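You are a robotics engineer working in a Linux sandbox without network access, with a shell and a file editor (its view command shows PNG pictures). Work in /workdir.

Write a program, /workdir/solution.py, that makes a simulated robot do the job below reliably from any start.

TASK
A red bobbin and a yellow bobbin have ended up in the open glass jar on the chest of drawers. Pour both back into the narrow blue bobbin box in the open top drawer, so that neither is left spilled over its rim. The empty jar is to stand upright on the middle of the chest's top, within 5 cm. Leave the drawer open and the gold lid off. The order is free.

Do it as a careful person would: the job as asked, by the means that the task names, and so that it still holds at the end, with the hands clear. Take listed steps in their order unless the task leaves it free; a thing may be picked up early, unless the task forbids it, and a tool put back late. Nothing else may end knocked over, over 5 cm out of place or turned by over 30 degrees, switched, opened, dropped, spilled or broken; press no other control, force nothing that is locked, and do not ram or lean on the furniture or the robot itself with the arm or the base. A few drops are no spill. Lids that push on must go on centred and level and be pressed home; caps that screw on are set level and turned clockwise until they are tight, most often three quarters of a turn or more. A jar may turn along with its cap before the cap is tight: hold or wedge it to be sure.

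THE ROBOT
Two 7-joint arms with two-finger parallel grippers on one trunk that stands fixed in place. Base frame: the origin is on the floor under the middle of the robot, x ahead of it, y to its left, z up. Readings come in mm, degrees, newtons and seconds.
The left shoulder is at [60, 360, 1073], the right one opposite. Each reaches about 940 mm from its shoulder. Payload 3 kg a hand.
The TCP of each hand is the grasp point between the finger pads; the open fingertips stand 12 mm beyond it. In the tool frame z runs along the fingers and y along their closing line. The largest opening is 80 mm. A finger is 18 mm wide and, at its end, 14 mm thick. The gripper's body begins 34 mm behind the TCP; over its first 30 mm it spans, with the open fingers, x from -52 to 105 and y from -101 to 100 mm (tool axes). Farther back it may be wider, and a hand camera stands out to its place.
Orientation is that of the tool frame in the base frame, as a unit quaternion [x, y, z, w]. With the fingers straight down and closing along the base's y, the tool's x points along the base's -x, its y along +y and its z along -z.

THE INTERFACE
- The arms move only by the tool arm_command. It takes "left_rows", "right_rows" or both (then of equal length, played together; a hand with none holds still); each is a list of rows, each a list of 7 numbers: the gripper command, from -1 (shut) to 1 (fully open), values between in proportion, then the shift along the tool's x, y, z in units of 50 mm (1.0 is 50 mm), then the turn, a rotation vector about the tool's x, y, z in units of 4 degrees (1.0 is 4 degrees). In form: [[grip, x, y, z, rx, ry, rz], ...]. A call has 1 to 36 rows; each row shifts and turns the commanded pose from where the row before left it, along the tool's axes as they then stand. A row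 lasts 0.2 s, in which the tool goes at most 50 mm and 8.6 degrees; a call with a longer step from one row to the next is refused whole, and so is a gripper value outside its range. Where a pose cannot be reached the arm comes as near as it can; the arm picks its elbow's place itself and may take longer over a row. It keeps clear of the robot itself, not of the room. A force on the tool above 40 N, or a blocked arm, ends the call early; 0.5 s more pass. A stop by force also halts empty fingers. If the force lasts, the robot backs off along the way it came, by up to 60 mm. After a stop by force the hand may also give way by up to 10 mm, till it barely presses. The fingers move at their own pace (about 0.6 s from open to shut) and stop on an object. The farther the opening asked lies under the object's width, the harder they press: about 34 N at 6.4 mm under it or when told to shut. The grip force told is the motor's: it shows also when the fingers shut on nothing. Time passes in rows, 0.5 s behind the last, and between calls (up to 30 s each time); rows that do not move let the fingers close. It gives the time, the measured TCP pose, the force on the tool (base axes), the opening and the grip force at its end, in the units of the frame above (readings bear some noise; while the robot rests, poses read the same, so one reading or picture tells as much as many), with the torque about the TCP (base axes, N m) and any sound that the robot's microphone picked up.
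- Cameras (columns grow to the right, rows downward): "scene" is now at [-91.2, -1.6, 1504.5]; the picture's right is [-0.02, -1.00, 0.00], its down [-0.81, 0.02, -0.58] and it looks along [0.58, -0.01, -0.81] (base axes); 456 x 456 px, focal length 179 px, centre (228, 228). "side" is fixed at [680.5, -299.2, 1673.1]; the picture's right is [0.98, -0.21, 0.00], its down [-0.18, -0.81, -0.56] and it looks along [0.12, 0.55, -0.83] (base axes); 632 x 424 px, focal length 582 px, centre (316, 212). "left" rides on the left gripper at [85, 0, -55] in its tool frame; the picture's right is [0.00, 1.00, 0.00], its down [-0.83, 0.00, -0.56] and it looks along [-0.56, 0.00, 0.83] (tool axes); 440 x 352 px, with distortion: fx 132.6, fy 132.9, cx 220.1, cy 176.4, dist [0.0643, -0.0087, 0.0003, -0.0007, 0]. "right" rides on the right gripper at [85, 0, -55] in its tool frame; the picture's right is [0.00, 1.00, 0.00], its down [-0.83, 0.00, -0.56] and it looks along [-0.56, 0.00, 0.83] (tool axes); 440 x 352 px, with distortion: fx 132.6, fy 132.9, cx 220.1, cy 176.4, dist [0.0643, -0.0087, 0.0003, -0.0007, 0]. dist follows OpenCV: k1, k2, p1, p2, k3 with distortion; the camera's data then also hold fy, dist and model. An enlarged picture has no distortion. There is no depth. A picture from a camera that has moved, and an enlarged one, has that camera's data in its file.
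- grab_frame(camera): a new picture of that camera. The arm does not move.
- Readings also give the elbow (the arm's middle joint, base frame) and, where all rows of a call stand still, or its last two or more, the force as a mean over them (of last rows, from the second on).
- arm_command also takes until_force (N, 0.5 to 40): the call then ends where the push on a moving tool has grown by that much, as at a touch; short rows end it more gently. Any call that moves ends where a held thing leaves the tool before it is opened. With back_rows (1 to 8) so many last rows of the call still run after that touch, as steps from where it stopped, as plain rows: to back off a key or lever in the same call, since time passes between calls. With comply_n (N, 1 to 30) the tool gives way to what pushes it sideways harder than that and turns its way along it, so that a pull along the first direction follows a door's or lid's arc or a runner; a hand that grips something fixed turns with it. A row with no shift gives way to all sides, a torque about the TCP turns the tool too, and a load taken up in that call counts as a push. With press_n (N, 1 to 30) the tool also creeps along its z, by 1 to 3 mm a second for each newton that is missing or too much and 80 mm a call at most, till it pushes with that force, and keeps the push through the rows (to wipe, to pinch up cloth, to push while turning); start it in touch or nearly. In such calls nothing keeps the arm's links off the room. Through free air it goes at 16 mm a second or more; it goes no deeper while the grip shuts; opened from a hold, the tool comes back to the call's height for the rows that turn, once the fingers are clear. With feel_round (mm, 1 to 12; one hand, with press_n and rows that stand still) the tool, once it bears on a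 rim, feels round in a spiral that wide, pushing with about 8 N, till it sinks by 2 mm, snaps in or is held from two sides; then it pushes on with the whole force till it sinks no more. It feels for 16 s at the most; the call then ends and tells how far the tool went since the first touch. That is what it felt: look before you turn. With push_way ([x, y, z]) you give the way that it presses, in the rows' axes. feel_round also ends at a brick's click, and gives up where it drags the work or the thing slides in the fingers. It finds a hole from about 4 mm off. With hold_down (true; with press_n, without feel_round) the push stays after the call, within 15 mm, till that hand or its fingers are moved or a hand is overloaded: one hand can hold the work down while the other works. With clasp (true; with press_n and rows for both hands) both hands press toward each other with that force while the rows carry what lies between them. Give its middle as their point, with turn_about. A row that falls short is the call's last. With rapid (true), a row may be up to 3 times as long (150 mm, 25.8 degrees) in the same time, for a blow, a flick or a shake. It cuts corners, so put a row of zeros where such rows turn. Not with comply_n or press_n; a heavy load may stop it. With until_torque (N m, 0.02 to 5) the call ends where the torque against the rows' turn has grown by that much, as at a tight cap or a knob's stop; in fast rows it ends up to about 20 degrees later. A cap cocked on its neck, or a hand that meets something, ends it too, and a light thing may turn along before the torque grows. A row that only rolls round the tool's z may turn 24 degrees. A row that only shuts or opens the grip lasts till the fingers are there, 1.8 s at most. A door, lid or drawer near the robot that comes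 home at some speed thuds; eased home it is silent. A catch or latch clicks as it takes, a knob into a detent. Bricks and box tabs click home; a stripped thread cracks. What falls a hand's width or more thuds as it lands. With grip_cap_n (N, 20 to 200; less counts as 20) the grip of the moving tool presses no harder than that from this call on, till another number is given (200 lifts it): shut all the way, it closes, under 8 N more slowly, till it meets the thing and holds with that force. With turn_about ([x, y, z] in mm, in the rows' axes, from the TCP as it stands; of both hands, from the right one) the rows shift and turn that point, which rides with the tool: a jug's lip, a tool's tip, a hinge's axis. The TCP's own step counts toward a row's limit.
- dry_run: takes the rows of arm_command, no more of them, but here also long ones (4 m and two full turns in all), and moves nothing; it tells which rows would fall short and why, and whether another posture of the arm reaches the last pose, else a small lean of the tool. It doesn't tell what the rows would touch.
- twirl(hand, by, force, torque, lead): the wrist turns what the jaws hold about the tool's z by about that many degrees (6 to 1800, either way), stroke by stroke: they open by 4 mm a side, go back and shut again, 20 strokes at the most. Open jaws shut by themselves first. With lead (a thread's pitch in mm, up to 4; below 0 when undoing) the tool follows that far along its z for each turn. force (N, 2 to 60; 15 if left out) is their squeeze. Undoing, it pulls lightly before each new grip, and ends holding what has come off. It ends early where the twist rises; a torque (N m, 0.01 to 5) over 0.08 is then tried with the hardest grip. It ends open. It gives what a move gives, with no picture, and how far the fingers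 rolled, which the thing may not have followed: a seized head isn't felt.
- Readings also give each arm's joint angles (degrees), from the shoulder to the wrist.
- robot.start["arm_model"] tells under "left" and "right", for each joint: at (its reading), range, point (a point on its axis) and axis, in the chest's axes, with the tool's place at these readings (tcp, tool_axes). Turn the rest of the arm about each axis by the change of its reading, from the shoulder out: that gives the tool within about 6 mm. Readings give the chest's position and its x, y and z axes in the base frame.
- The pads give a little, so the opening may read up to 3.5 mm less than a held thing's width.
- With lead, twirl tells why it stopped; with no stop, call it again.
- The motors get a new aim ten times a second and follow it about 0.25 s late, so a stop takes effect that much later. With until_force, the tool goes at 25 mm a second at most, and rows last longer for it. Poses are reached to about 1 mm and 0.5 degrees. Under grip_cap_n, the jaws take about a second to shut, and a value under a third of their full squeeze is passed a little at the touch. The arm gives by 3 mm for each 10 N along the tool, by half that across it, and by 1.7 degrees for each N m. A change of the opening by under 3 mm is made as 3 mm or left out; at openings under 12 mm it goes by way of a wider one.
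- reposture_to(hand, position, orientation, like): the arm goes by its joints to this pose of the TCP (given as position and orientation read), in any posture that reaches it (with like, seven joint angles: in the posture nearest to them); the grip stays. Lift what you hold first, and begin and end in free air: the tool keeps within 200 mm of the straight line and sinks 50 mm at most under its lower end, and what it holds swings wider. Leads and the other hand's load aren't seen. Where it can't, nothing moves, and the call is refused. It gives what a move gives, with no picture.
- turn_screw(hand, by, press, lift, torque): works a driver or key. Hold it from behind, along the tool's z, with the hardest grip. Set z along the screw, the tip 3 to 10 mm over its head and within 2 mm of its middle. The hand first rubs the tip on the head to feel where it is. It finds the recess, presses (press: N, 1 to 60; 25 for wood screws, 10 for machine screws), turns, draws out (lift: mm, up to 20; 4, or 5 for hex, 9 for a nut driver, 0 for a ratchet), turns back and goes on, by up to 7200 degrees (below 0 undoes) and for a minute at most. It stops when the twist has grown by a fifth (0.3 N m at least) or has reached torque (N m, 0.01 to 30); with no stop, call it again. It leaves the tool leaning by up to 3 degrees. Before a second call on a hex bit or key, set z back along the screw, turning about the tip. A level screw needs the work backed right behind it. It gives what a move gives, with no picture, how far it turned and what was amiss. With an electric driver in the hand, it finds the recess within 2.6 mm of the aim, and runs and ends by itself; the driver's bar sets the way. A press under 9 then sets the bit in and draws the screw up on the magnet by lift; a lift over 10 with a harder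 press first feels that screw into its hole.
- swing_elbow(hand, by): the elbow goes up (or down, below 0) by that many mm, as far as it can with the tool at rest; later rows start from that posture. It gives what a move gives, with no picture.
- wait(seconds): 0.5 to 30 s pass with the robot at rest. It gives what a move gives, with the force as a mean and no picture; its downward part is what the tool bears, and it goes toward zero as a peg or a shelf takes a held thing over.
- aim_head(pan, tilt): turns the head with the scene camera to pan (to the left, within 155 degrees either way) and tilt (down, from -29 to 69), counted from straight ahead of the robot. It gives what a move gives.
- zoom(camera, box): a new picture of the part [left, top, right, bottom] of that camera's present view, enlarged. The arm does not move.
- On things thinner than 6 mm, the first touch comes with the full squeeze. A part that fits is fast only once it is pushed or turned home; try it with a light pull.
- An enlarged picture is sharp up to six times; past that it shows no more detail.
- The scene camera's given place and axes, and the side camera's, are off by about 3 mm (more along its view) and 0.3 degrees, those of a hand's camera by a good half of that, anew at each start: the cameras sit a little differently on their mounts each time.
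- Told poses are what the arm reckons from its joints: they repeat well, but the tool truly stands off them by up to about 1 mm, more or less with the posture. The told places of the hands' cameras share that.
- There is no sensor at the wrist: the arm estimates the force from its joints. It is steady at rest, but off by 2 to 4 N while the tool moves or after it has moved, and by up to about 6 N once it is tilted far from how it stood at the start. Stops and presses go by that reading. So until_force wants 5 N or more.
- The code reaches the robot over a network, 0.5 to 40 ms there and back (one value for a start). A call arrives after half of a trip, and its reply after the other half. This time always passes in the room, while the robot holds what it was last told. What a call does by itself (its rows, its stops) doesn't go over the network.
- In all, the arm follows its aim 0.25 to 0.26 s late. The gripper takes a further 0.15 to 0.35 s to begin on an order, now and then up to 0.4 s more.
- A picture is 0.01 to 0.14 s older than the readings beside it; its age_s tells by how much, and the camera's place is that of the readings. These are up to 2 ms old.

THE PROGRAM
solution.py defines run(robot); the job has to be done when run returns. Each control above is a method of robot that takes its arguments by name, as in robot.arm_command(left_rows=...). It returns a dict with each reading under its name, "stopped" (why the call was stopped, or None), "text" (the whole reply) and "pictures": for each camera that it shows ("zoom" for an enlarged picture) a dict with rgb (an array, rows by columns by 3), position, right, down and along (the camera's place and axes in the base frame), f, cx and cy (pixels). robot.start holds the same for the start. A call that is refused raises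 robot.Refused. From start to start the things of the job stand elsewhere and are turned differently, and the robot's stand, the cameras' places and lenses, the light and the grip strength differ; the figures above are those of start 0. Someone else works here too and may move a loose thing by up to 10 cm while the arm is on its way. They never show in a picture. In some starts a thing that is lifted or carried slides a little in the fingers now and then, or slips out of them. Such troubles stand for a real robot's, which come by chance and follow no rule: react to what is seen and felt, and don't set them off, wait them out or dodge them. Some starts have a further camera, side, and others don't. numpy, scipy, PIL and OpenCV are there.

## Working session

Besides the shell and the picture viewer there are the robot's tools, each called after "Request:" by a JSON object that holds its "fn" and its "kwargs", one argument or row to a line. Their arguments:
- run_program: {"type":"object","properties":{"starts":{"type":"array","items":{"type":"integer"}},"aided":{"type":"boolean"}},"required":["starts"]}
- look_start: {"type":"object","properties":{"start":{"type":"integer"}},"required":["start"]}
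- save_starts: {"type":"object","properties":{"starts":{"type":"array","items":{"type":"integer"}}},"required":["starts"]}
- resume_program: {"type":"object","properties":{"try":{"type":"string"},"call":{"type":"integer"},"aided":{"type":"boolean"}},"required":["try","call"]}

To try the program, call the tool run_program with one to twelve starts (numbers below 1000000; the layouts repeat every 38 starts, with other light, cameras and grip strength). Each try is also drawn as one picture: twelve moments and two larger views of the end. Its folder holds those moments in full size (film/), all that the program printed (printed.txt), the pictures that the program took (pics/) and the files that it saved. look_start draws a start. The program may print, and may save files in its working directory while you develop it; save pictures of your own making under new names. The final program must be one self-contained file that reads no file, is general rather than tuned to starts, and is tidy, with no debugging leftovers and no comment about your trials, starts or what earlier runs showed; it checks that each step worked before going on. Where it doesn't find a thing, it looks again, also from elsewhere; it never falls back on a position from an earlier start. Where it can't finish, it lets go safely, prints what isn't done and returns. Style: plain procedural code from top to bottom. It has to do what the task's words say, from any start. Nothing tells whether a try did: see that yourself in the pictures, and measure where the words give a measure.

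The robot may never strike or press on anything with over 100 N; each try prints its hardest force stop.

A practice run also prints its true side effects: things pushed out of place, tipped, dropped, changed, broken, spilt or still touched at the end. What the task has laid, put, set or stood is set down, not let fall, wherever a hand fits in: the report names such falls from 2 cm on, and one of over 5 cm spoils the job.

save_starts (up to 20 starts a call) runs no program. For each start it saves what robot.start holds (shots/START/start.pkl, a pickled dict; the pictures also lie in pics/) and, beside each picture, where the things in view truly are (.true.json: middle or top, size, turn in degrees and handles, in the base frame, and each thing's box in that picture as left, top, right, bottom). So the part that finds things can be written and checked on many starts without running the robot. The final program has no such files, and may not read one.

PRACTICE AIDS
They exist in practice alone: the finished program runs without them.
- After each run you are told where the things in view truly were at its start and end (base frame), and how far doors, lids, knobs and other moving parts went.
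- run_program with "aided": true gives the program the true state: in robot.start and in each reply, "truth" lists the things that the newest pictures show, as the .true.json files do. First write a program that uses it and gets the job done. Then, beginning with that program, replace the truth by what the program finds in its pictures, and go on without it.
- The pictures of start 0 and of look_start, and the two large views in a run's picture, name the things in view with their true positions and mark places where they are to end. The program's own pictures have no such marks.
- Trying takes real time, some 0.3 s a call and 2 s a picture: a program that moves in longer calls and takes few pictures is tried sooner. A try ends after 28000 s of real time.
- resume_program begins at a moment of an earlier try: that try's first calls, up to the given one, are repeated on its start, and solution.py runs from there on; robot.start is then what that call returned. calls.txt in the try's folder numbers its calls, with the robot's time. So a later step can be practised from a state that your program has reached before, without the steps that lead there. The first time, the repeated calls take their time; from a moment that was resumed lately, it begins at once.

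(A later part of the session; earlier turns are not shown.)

Request:
{"fn": "run_program", "kwargs": {
  "starts": [171,209,247,162,200,152,190,140,178,166,204,157]
}}

```text
start 171: the program ran to its end; ended at 104 s after 49 calls; force stops 0; side effects: none; picture: runs/055_start171/film.png
truly, at the start (base frame, mm): button jar middle [719.0, 150.0, 896.0], turned -90.0 degrees; bobbin box top [559.0, 431.0, 638.0], turned -151.0 degrees; cloth chest top top [848.0, 270.0, 850.0], turned -90.0 degrees; thread bobbin middle [719.0, 163.0, 860.0], turned -90.0 degrees; bobbin box middle [559.0, 431.0, 643.0], turned -151.0 degrees; thread bobbin middle [719.0, 137.0, 860.0], turned -90.0 degrees
truly, at the end (base frame, mm): button jar middle [850.0, 269.0, 896.0], turned -93.0 degrees; bobbin box top [559.0, 431.0, 638.0], turned -151.0 degrees; cloth chest top top [848.0, 270.0, 850.0], turned -90.0 degrees; thread bobbin middle [543.0, 438.0, 645.0], turned -91.0 degrees; bobbin box middle [559.0, 431.0, 643.0], turned -151.0 degrees; thread bobbin middle [561.0, 451.0, 645.0], turned -56.0 degrees; top cloth chest drawer middle [472.0, 270.0, 684.0], slid to 310.0 (shut 0.0, open 313.0)
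truly, parts that move: top cloth chest drawer slides from 0 (shut) to 313 (open) mm: 310 at the start, 310 to 310 on the way, 310 at the end; middle cloth chest drawer slides from 0 (shut) to 313 (open) mm: 0 at the start, 0 to 0 on the way, 0 at the end

start 209: the program ran to its end; ended at 107 s after 50 calls; force stops 0; side effects: none; picture: runs/055_start209/film.png
truly, at the start (base frame, mm): button jar middle [719.0, 150.0, 896.0], turned -90.0 degrees; bobbin box top [559.0, 431.0, 638.0], turned -151.0 degrees; cloth chest top top [848.0, 270.0, 850.0], turned -90.0 degrees; thread bobbin middle [719.0, 163.0, 860.0], turned -90.0 degrees; bobbin box middle [559.0, 431.0, 643.0], turned -151.0 degrees; thread bobbin middle [719.0, 137.0, 860.0], turned -90.0 degrees
truly, at the end (base frame, mm): button jar middle [853.0, 264.0, 896.0], turned -90.0 degrees; bobbin box top [559.0, 431.0, 638.0], turned -151.0 degrees; cloth chest top top [848.0, 270.0, 850.0], turned -90.0 degrees; thread bobbin middle [530.0, 433.0, 650.0], turned -36.0 degrees; bobbin box middle [559.0, 431.0, 643.0], turned -151.0 degrees; thread bobbin middle [597.0, 444.0, 650.0], turned 171.0 degrees; top cloth chest drawer middle [472.0, 270.0, 684.0], slid to 310.0 (shut 0.0, open 313.0)
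truly, parts that move: top cloth chest drawer slides from 0 (shut) to 313 (open) mm: 310 at the start, 310 to 310 on the way, 310 at the end; middle cloth chest drawer slides from 0 (shut) to 313 (open) mm: 0 at the start, 0 to 0 on the way, 0 at the end

start 247: the program ran to its end; ended at 437 s after 210 calls; force stops 0; side effects: none; picture: runs/055_start247/film.png
truly, at the start (base frame, mm): button jar middle [719.0, 150.0, 896.0], turned -90.0 degrees; bobbin box top [559.0, 431.0, 638.0], turned -151.0 degrees; cloth chest top top [848.0, 270.0, 850.0], turned -90.0 degrees; thread bobbin middle [719.0, 163.0, 860.0], turned -90.0 degrees; bobbin box middle [559.0, 431.0, 643.0], turned -151.0 degrees; thread bobbin middle [719.0, 137.0, 860.0], turned -90.0 degrees
truly, at the end (base frame, mm): button jar middle [846.0, 264.0, 896.0], turned -90.0 degrees; bobbin box top [559.0, 431.0, 638.0], turned -151.0 degrees; cloth chest top top [848.0, 270.0, 850.0], turned -90.0 degrees; thread bobbin middle [533.0, 435.0, 645.0], turned -37.0 degrees; bobbin box middle [559.0, 431.0, 643.0], turned -151.0 degrees; thread bobbin middle [551.0, 424.0, 645.0], turned 56.0 degrees; top cloth chest drawer middle [472.0, 270.0, 684.0], slid to 310.0 (shut 0.0, open 313.0)
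truly, parts that move: top cloth chest drawer slides from 0 (shut) to 313 (open) mm: 310 at the start, 310 to 310 on the way, 310 at the end; middle cloth chest drawer slides from 0 (shut) to 313 (open) mm: 0 at the start, 0 to 0 on the way, 0 at the end

start 162: the program ran to its end; ended at 103 s after 50 calls; force stops 0; side effects: none; picture: runs/055_start162/film.png
truly, at the start (base frame, mm): button jar middle [809.0, 150.0, 896.0], turned -90.0 degrees; bobbin box top [716.0, 319.0, 638.0], turned 1.0 degrees; cloth chest top top [948.0, 270.0, 850.0], turned -90.0 degrees; thread bobbin middle [809.0, 163.0, 860.0], turned -90.0 degrees; bobbin box middle [716.0, 319.0, 643.0], turned 1.0 degrees; thread bobbin middle [809.0, 137.0, 860.0], turned -90.0 degrees
truly, at the end (base frame, mm): button jar middle [952.0, 264.0, 896.0], turned -90.0 degrees; bobbin box top [716.0, 319.0, 638.0], turned 1.0 degrees; cloth chest top top [948.0, 270.0, 850.0], turned -90.0 degrees; thread bobbin middle [741.0, 305.0, 649.0], turned 58.0 degrees; bobbin box middle [716.0, 319.0, 643.0], turned 1.0 degrees; thread bobbin middle [754.0, 342.0, 649.0], turned -176.0 degrees; top cloth chest drawer middle [572.0, 270.0, 684.0], slid to 310.0 (shut 0.0, open 313.0); jar lid middle [909.0, 30.0, 857.0], turned -90.0 degrees
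truly, parts that move: top cloth chest drawer slides from 0 (shut) to 313 (open) mm: 310 at the start, 310 to 310 on the way, 310 at the end; middle cloth chest drawer slides from 0 (shut) to 313 (open) mm: 0 at the start, 0 to 0 on the way, 0 at the end

start 200: the program ran to its end; ended at 102 s after 50 calls; force stops 0; side effects: none; picture: runs/055_start200/film.png
truly, at the start (base frame, mm): button jar middle [809.0, 150.0, 896.0], turned -90.0 degrees; bobbin box top [716.0, 319.0, 638.0], turned 1.0 degrees; cloth chest top top [948.0, 270.0, 850.0], turned -90.0 degrees; bobbin box middle [716.0, 319.0, 643.0], turned 1.0 degrees; thread bobbin middle [809.0, 137.0, 860.0], turned -90.0 degrees
truly, at the end (base frame, mm): button jar middle [945.0, 273.0, 896.0], turned -92.0 degrees; bobbin box top [716.0, 319.0, 638.0], turned 1.0 degrees; cloth chest top top [948.0, 270.0, 850.0], turned -90.0 degrees; thread bobbin middle [672.0, 301.0, 645.0], turned 42.0 degrees; bobbin box middle [716.0, 319.0, 643.0], turned 1.0 degrees; thread bobbin middle [720.0, 333.0, 650.0], turned 170.0 degrees; top cloth chest drawer middle [572.0, 270.0, 684.0], slid to 310.0 (shut 0.0, open 313.0); jar lid middle [909.0, 30.0, 857.0], turned -90.0 degrees
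truly, parts that move: top cloth chest drawer slides from 0 (shut) to 313 (open) mm: 310 at the start, 310 to 310 on the way, 310 at the end; middle cloth chest drawer slides from 0 (shut) to 313 (open) mm: 0 at the start, 0 to 0 on the way, 0 at the end

start 152: the program ran to its end; ended at 106 s after 50 calls; force stops 0; side effects: none; picture: runs/055_start152/film.png
truly, at the start (base frame, mm): button jar middle [700.0, 108.0, 896.0], turned -90.0 degrees; bobbin box top [568.0, 292.0, 638.0], turned 93.0 degrees; cloth chest top top [798.0, 270.0, 850.0], turned -90.0 degrees; thread bobbin middle [700.0, 121.0, 860.0], turned -90.0 degrees; bobbin box middle [568.0, 292.0, 643.0], turned 93.0 degrees; thread bobbin middle [700.0, 95.0, 860.0], turned -90.0 degrees; thread cone middle [925.0, -431.0, 1296.0], turned -90.0 degrees; jar lid middle [800.0, -12.0, 857.0], turned -90.0 degrees
truly, at the end (base frame, mm): button jar middle [800.0, 266.0, 896.0], turned -90.0 degrees; bobbin box top [568.0, 292.0, 638.0], turned 93.0 degrees; cloth chest top top [798.0, 270.0, 850.0], turned -90.0 degrees; thread bobbin middle [576.0, 303.0, 645.0], turned 18.0 degrees; bobbin box middle [568.0, 292.0, 643.0], turned 93.0 degrees; thread bobbin middle [559.0, 310.0, 650.0], turned 39.0 degrees; top cloth chest drawer middle [423.0, 270.0, 684.0], slid to 310.0 (shut 0.0, open 313.0); jar lid middle [800.0, -12.0, 857.0], turned -90.0 degrees
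truly, parts that move: top cloth chest drawer slides from 0 (shut) to 313 (open) mm: 310 at the start, 310 to 310 on the way, 310 at the end; middle cloth chest drawer slides from 0 (shut) to 313 (open) mm: 0 at the start, 0 to 0 on the way, 0 at the end

start 190: the program ran to its end; ended at 125 s after 58 calls; force stops 0; side effects: none; picture: runs/055_start190/film.png
truly, at the start (base frame, mm): button jar middle [700.0, 108.0, 896.0], turned -90.0 degrees; bobbin box top [568.0, 292.0, 638.0], turned 93.0 degrees; cloth chest top top [798.0, 270.0, 850.0], turned -90.0 degrees; thread bobbin middle [700.0, 121.0, 860.0], turned -90.0 degrees; bobbin box middle [568.0, 292.0, 643.0], turned 93.0 degrees; thread bobbin middle [700.0, 95.0, 860.0], turned -90.0 degrees; jar lid middle [800.0, -12.0, 857.0], turned -90.0 degrees; top cloth chest drawer middle [423.0, 270.0, 684.0], slid to 310.0 (shut 0.0, open 313.0)
truly, at the end (base frame, mm): button jar middle [801.0, 268.0, 896.0], turned -90.0 degrees; bobbin box top [568.0, 292.0, 638.0], turned 93.0 degrees; cloth chest top top [798.0, 270.0, 850.0], turned -90.0 degrees; thread bobbin middle [563.0, 335.0, 650.0], turned 151.0 degrees; bobbin box middle [568.0, 292.0, 643.0], turned 93.0 degrees; thread bobbin middle [566.0, 314.0, 645.0], turned -149.0 degrees; top cloth chest drawer middle [423.0, 270.0, 684.0], slid to 310.0 (shut 0.0, open 313.0); jar lid middle [800.0, -12.0, 857.0], turned -90.0 degrees
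truly, parts that move: top cloth chest drawer slides from 0 (shut) to 313 (open) mm: 310 at the start, 310 to 310 on the way, 310 at the end; middle cloth chest drawer slides from 0 (shut) to 313 (open) mm: 0 at the start, 0 to 0 on the way, 0 at the end

start 140: the program ran to its end; ended at 165 s after 87 calls; force stops 0; side effects: none; picture: runs/055_start140/film.png
truly, at the start (base frame, mm): button jar middle [700.0, 134.0, 896.0], turned -90.0 degrees; bobbin box top [576.0, 344.0, 638.0], turned -104.0 degrees; cloth chest top top [798.0, 320.0, 850.0], turned -90.0 degrees; thread bobbin middle [700.0, 147.0, 860.0], turned -90.0 degrees; bobbin box middle [576.0, 344.0, 643.0], turned -104.0 degrees; thread bobbin middle [700.0, 121.0, 860.0], turned -90.0 degrees
truly, at the end (base frame, mm): button jar middle [793.0, 323.0, 896.0], turned -75.0 degrees; bobbin box top [576.0, 344.0, 638.0], turned -104.0 degrees; cloth chest top top [798.0, 320.0, 850.0], turned -90.0 degrees; thread bobbin middle [569.0, 342.0, 645.0], turned 107.0 degrees; bobbin box middle [576.0, 344.0, 643.0], turned -104.0 degrees; thread bobbin middle [601.0, 378.0, 650.0], turned 41.0 degrees; top cloth chest drawer middle [422.0, 320.0, 684.0], slid to 310.0 (shut 0.0, open 313.0); jar lid middle [800.0, 14.0, 857.0], turned -90.0 degrees
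truly, parts that move: top cloth chest drawer slides from 0 (shut) to 313 (open) mm: 310 at the start, 310 to 310 on the way, 310 at the end; middle cloth chest drawer slides from 0 (shut) to 313 (open) mm: 0 at the start, 0 to 0 on the way, 0 at the end
Setback: stopped in row 7 (left hand): the held thing left the tool; the commanded pose is now the measured one

start 178: the program ran to its end; ended at 104 s after 50 calls; force stops 0; side effects: none; picture: runs/055_start178/film.png
truly, at the start (base frame, mm): button jar middle [700.0, 134.0, 896.0], turned -90.0 degrees; bobbin box top [576.0, 344.0, 638.0], turned -104.0 degrees; cloth chest top top [798.0, 320.0, 850.0], turned -90.0 degrees; thread bobbin middle [700.0, 147.0, 860.0], turned -90.0 degrees; bobbin box middle [576.0, 344.0, 643.0], turned -104.0 degrees; thread bobbin middle [700.0, 121.0, 860.0], turned -90.0 degrees
truly, at the end (base frame, mm): button jar middle [797.0, 316.0, 896.0], turned -90.0 degrees; bobbin box top [576.0, 344.0, 638.0], turned -104.0 degrees; cloth chest top top [798.0, 320.0, 850.0], turned -90.0 degrees; thread bobbin middle [585.0, 360.0, 645.0], turned -58.0 degrees; bobbin box middle [576.0, 344.0, 643.0], turned -104.0 degrees; thread bobbin middle [566.0, 366.0, 645.0], turned 141.0 degrees; top cloth chest drawer middle [423.0, 320.0, 684.0], slid to 310.0 (shut 0.0, open 313.0); jar lid middle [800.0, 14.0, 857.0], turned -90.0 degrees
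truly, parts that move: top cloth chest drawer slides from 0 (shut) to 313 (open) mm: 310 at the start, 310 to 310 on the way, 310 at the end; middle cloth chest drawer slides from 0 (shut) to 313 (open) mm: 0 at the start, 0 to 0 on the way, 0 at the end

start 166: the program ran to its end; ended at 106 s after 48 calls; force stops 0; side effects: none; picture: runs/055_start166/film.png
truly, at the start (base frame, mm): button jar middle [700.0, 120.0, 896.0], turned -90.0 degrees; bobbin box top [470.0, 436.0, 638.0], turned -53.0 degrees; cloth chest top top [798.0, 270.0, 850.0], turned -90.0 degrees; thread bobbin middle [700.0, 133.0, 860.0], turned -90.0 degrees; bobbin box middle [470.0, 436.0, 643.0], turned -53.0 degrees; thread bobbin middle [700.0, 107.0, 860.0], turned -90.0 degrees; jar lid middle [800.0, 0.0, 857.0], turned -90.0 degrees
truly, at the end (base frame, mm): button jar middle [801.0, 270.0, 896.0], turned -91.0 degrees; bobbin box top [470.0, 436.0, 638.0], turned -53.0 degrees; cloth chest top top [798.0, 270.0, 850.0], turned -90.0 degrees; thread bobbin middle [463.0, 445.0, 645.0], turned 53.0 degrees; bobbin box middle [470.0, 436.0, 643.0], turned -53.0 degrees; thread bobbin middle [462.0, 467.0, 650.0], turned -41.0 degrees; top cloth chest drawer middle [423.0, 270.0, 684.0], slid to 310.0 (shut 0.0, open 313.0)
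truly, parts that move: top cloth chest drawer slides from 0 (shut) to 313 (open) mm: 310 at the start, 310 to 310 on the way, 310 at the end; middle cloth chest drawer slides from 0 (shut) to 313 (open) mm: 0 at the start, 0 to 0 on the way, 0 at the end

start 204: the program ran to its end; ended at 113 s after 46 calls; force stops 0; side effects: none; picture: runs/055_start204/film.png
truly, at the start (base frame, mm): button jar middle [700.0, 120.0, 896.0], turned -90.0 degrees; bobbin box top [470.0, 436.0, 638.0], turned -53.0 degrees; cloth chest top top [798.0, 270.0, 850.0], turned -90.0 degrees; thread bobbin middle [700.0, 133.0, 860.0], turned -90.0 degrees; bobbin box middle [470.0, 436.0, 643.0], turned -53.0 degrees; thread bobbin middle [700.0, 107.0, 860.0], turned -90.0 degrees; jar lid middle [800.0, 0.0, 857.0], turned -90.0 degrees
truly, at the end (base frame, mm): button jar middle [799.0, 267.0, 896.0], turned -90.0 degrees; bobbin box top [470.0, 436.0, 638.0], turned -53.0 degrees; cloth chest top top [798.0, 270.0, 850.0], turned -90.0 degrees; thread bobbin middle [465.0, 432.0, 645.0], turned -102.0 degrees; bobbin box middle [470.0, 436.0, 643.0], turned -53.0 degrees; thread bobbin middle [499.0, 405.0, 650.0], turned 151.0 degrees; top cloth chest drawer middle [423.0, 270.0, 684.0], slid to 310.0 (shut 0.0, open 313.0)
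truly, parts that move: top cloth chest drawer slides from 0 (shut) to 313 (open) mm: 310 at the start, 310 to 310 on the way, 310 at the end; middle cloth chest drawer slides from 0 (shut) to 313 (open) mm: 0 at the start, 0 to 0 on the way, 0 at the end

start 157: the program ran to its end; ended at 118 s after 47 calls; force stops 0; side effects: none; picture: runs/055_start157/film.png
truly, at the start (base frame, mm): button jar middle [767.0, 150.0, 896.0], turned -90.0 degrees; bobbin box top [545.0, 418.0, 638.0], turned -52.0 degrees; cloth chest top top [898.0, 270.0, 850.0], turned -90.0 degrees; thread bobbin middle [767.0, 163.0, 860.0], turned -90.0 degrees; bobbin box middle [545.0, 418.0, 643.0], turned -52.0 degrees; thread bobbin middle [767.0, 137.0, 860.0], turned -90.0 degrees; jar lid middle [867.0, 30.0, 857.0], turned -90.0 degrees
truly, at the end (base frame, mm): button jar middle [895.0, 268.0, 896.0], turned -91.0 degrees; bobbin box top [545.0, 418.0, 638.0], turned -52.0 degrees; cloth chest top top [898.0, 270.0, 850.0], turned -90.0 degrees; thread bobbin middle [518.0, 424.0, 645.0], turned 40.0 degrees; bobbin box middle [545.0, 418.0, 643.0], turned -52.0 degrees; thread bobbin middle [558.0, 376.0, 645.0], turned 0.0 degrees; top cloth chest drawer middle [522.0, 270.0, 684.0], slid to 310.0 (shut 0.0, open 313.0)
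truly, parts that move: top cloth chest drawer slides from 0 (shut) to 313 (open) mm: 310 at the start, 310 to 310 on the way, 310 at the end; middle cloth chest drawer slides from 0 (shut) to 313 (open) mm: 0 at the start, 0 to 0 on the way, 0 at the end
```

```bash
cd /workdir && ls && wc -l parts/*.py && cat mk.sh && tail -n 60 runs/055_start247/log.txt
```

```text
allpics.py
dev.py
feas.py
kin.py
lastzoom.py
log.txt
mk.sh
mont.py
ov.py
parts
phys.py
phys2.py
phys3.py
pics
runs
shots
solution.py
start0
summ.py
sur.py
t_125.py
t_all.py
t_amb.py
t_band.py
t_band2.py
t_band3.py
t_bind.py
t_ch.py
t_cmp.py
t_cov.py
t_dbg.py
t_env.py
t_fe.py
t_fe2.py
t_fe3.py
t_grasp.py
t_grasp2.py
t_j.py
t_lie.py
t_m.py
t_near.py
t_p2.py
t_p3.py
t_plan.py
t_real.py
t_s0.py
t_s1.py
t_s2.py
t_s3.py
t_seed.py
t_sp0.py
t_sp1.py
t_st.py
t_st2.py
t_v1.py
t_v2.py
t_v3.py
t_v4.py
t_v5.py
t_vis.py
tab.py
tri.py
v
wf.py
   77 parts/a_head.py
  111 parts/b_geom.py
  132 parts/c_plan.py
  173 parts/d_vision.py
   79 parts/e_move.py
  309 parts/f_job.py
   11 parts/x1.py
    8 parts/x2.py
    4 parts/x3.py
   18 parts/x4.py
   25 parts/x5.py
   28 parts/x6.py
   14 parts/x7.py
   29 parts/x8.py
   26 parts/x9.py
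   21 parts/y_dev.py
   83 parts/z_aided.py
   18 parts/z_exp.py
 1166 total
#!/bin/bash
cat parts/a_head.py parts/b_geom.py parts/c_plan.py parts/d_vision.py parts/e_move.py parts/f_job.py "$@" > solution.py
find_jar (array([848.1, 264.2]), 0.18) 0.1s
    327.9 None [841.7 260.6 962.9] [ 14.3  38.2  -5.1  90.1 -89.5  32.2 -64.6] [1.6, -1.6, 2.0] 19.0 []
    329.4 None [841.8 260.9 962.7] [ 14.3  38.2  -5.1  90.2 -89.5  32.2 -64.6] [1.2, -1.8, 1.2] 80.2 []
    332.2 None [ 751.5  208.1 1043. ] [ 20.3  19.1  -2.9 108.3 -85.7  39.3 -65.9] [1.4, -1.2, 1.4] 80.2 []
    332.9 None [ 751.7  208.2 1042.8] [ 20.2  19.2  -2.9 108.3 -85.7  39.3 -65.9] [1.7, -1.4, 1.5] 80.2 []
    335.7 None [ 560.1  299.9 1149.8] [  5.3 -10.2   1.5 118.5   0.3  71.6   6.7] [2.9, -2.1, 1.3] 80.2 []
find_chest (array([847.8, 264.9,  -0.1]), 0.4) 0.1s
find_box (array([560.4, 429.5,  29.2]), 0.54) 0.2s
plan_pour (array([ 87.2, -30.7,   6.2, -15.5, -16.9, -41.8, -16.7, 658.8,   1.1,  33.5,  10.5,   0.7]), array([10.5, 20.8,  8.9]), array([15.4, 51.8, 51.6, 26.3])) 20.0s
    358.6 None [ 590.2   69.7 1039.6] [ 51.9  14.5  -6.  124.7 -97.1  76.5 -40.5] [2.0, -2.2, 0.8] 80.2 []
find_jar (array([873.2, 135.8]), 0.02) 0.1s
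find_jar (array([843.4, 259. ]), 0.12) 0.2s
find_jar (array([843.5, 259.6]), 0.14) 0.1s
    361.7 None [743.5 203.1 984.3] [  38.8   29.1  -16.7  111.8 -112.8   59.1  -32.2] [0.1, -0.4, 0.4] 80.2 []
find_jar (array([848. , 264.8]), 0.17) 0.1s
    363.1 None [787.4 229.4 903.8] [  34.1   43.1  -16.6  101.2 -115.    56.8  -26.8] [3.0, -1.8, 0.8] 80.2 []
find_jar (array([846.1, 263.7]), 0.38) 0.1s
    365.4 None [841.8 261.7 903.4] [  28.9   49.4  -17.6   90.  -116.7   51.3  -28.5] [2.8, -3.3, -0.2] 80.2 []
find_jar (array([846.8, 264.4]), 0.62) 0.1s
    366.2 None [841.7 261.5 903.5] [  28.8   49.3  -17.6   90.  -116.4   50.9  -29.4] [2.1, -1.8, 0.7] 80.2 []
    368.1 None [842.7 261.4 902.9] [  28.8   49.6  -17.5   89.7 -116.3   50.9  -29.4] [2.1, -1.9, 1.0] 71.4 []
find_slide (array([-2.6, -0.9,  3. ,  1.5]), 0.66) 0.1s
    374.1 None [689.3 254.8 964.5] [ 11.6  22.4   0.  103.9 -11.1  55.6 -74.8] [2.6, -2.0, -0.1] 71.4 []
    375.6 None [689.1 254.  964.7] [ 29.3  23.7 -19.6 103.9  -1.5  55.1 -80.9] [1.5, -0.8, -1.2] 71.4 []
    377.7 None [689.3 255.4 964.9] [ 49.6  29.2 -43.  103.9  12.4  55.7 -89.9] [2.8, -2.0, -1.0] 71.4 []
    379.0 None [689.5 254.6 964.4] [  64.9   41.6  -63.4  102.5   31.3   60.8 -101.3] [1.6, -2.4, -1.6] 71.4 []
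    380.2 None [689.5 254.5 964.7] [  71.5   57.   -77.5  100.7   49.5   70.2 -111. ] [1.9, -1.9, -1.0] 71.4 []
    382.1 None [542.6 362.7 964.3] [  92.6   50.7  -94.1  135.2   49.4   59.9 -125.7] [3.6, -1.6, -0.2] 71.4 []
find_slide (array([-1.3, -1.3,  1.1,  1. ]), 0.61) 0.1s
find_box (array([555.1, 429.5,  30.5]), 0.56) 0.1s
plan_pour (array([ 86.2, -28.6,   6.4, -21.6, -17. , -40.9, -16.4, 654.3,   1.7,  34.9,  -4.1,   0.7]), array([11. , 22.1,  5.4]), array([16.6, 53.2, 52.6, 19.2])) 3.3s
    388.5 None [543.2 368.2 711.8] [  62.3   58.6  -52.   135.4  133.1   46.8 -187.4] [0.3, -1.8, 0.2] 71.4 []
find_slide (array([-1.5, -0.4,  0.4,  0. ]), 0.6) 0.1s
find_box (array([558.5, 427.8,  28.9]), 0.52) 0.1s
plan_pour (array([ 86.9, -22.7,   5.6, -20.7, -16.8, -40.2, -16.7, 652.2,   4. ,  34.8,   5.3,   0.7]), array([11.5, 29.1,  4.9]), array([17. , 51.7, 51.6, 19.5])) 3.3s
    393.3 None [544.8 372.3 697. ] [  55.5   58.6  -50.4  132.7  123.2   53.1 -180.7] [2.9, -1.9, -2.1] 71.4 []
    399.6 None [531.2 389.6 702.4] [  31.3   61.2  -48.6  119.    91.1   88.9 -169.7] [4.0, -1.3, -1.4] 71.4 []
    401.8 None [531.2 389.3 704.8] [  31.6   61.2  -49.1  118.8   90.4   89.2 -169.2] [2.9, -2.4, -1.2] 71.4 []
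    404.1 None [533.  398.4 737.4] [  24.8   61.9  -49.2  111.6   81.8  102.4 -167.5] [2.5, -0.8, -2.3] 71.4 []
    406.3 None [532.7 397.9 739. ] [  24.3   61.1  -48.5  111.8   81.1  101.7 -167.4] [2.6, -2.4, -3.6] 71.4 []
    409.8 None [542.2 367.  711.3] [  62.7   58.6  -52.1  133.9  123.7   43.9 -178.7] [1.3, 0.0, -1.0] 71.4 []
find_slide (array([-1.9, -0.6,  1.1,  1. ]), 0.6) 0.1s
tinted_spots [(array([554.2, 388.2, 695.5]), 0.11)] 0.0s
    415.1 None [685.9 254.9 962.6] [  72.6   56.2  -76.9  102.2   47.4   68.  -110. ] [2.4, -1.7, -2.8] 71.4 []
    416.3 None [686.1 255.6 963. ] [ 63.7  38.6 -60.4 104.   26.   58.3 -98.2] [0.5, -1.8, -0.7] 71.4 []
    417.6 None [686.1 254.8 962.5] [ 48.9  28.1 -41.3 105.1   8.9  54.4 -87.4] [1.8, -1.4, -2.2] 71.4 []
    418.9 None [686.3 254.9 963.2] [ 30.   23.1 -19.9 105.3  -3.9  53.9 -79.3] [2.5, -3.5, -2.5] 71.4 []
    420.4 None [686.1 254.9 963.2] [ 13.1  21.9  -1.2 105.1 -12.9  54.7 -73.5] [1.2, -3.0, 0.4] 71.4 []
    422.7 None [664.4 256.5 985.9] [ 23.5  15.1  -5.7 116.3 -51.6  52.2 -67.7] [1.3, -1.3, -1.9] 71.4 []
find_slide (array([-1.7, -1.1,  1.7,  0. ]), 0.64) 0.1s
    425.2 None [842.2 260.5 945.2] [  29.6   44.8  -18.6   91.8 -115.4   49.4  -31.8] [2.0, -2.3, -2.4] 71.4 []
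find_slide (array([-2.1, -0.9,  2.8,  1. ]), 0.66) 0.1s
    426.4 None [842.  260.7 922.1] [  29.1   47.1  -18.2   90.8 -115.1   49.2  -31. ] [3.3, -0.6, 0.2] 71.4 []
find_slide (array([-1.5, -1.1,  1.9,  0. ]), 0.67) 0.1s
    430.8 None [842.5 260.9 903.3] [  29.    49.3  -18.    89.7 -115.3   49.8  -29.8] [2.4, -1.9, 2.3] 80.2 []
    433.5 None [752.6 208.5 982.5] [  38.3   29.9  -17.6  110.3 -112.4   56.6  -33.1] [1.5, -2.1, -1.1] 80.2 []
find_jar (array([846.2, 264.5]), 0.23) 0.1s
    437.0 None [ 590.4  430.4 1020.3] [  3.4   1.  -11.  125.3   0.4  53.6  -7.9] [3.3, -3.1, 1.3] 80.2 []
find_box (array([559.4, 429.8,  29.1]), 0.61) 0.0s
tinted_spots [(array([550.3, 423.6, 651. ]), 0.77), (array([532.3, 435.3, 651. ]), 0.71)] 0.0s
```

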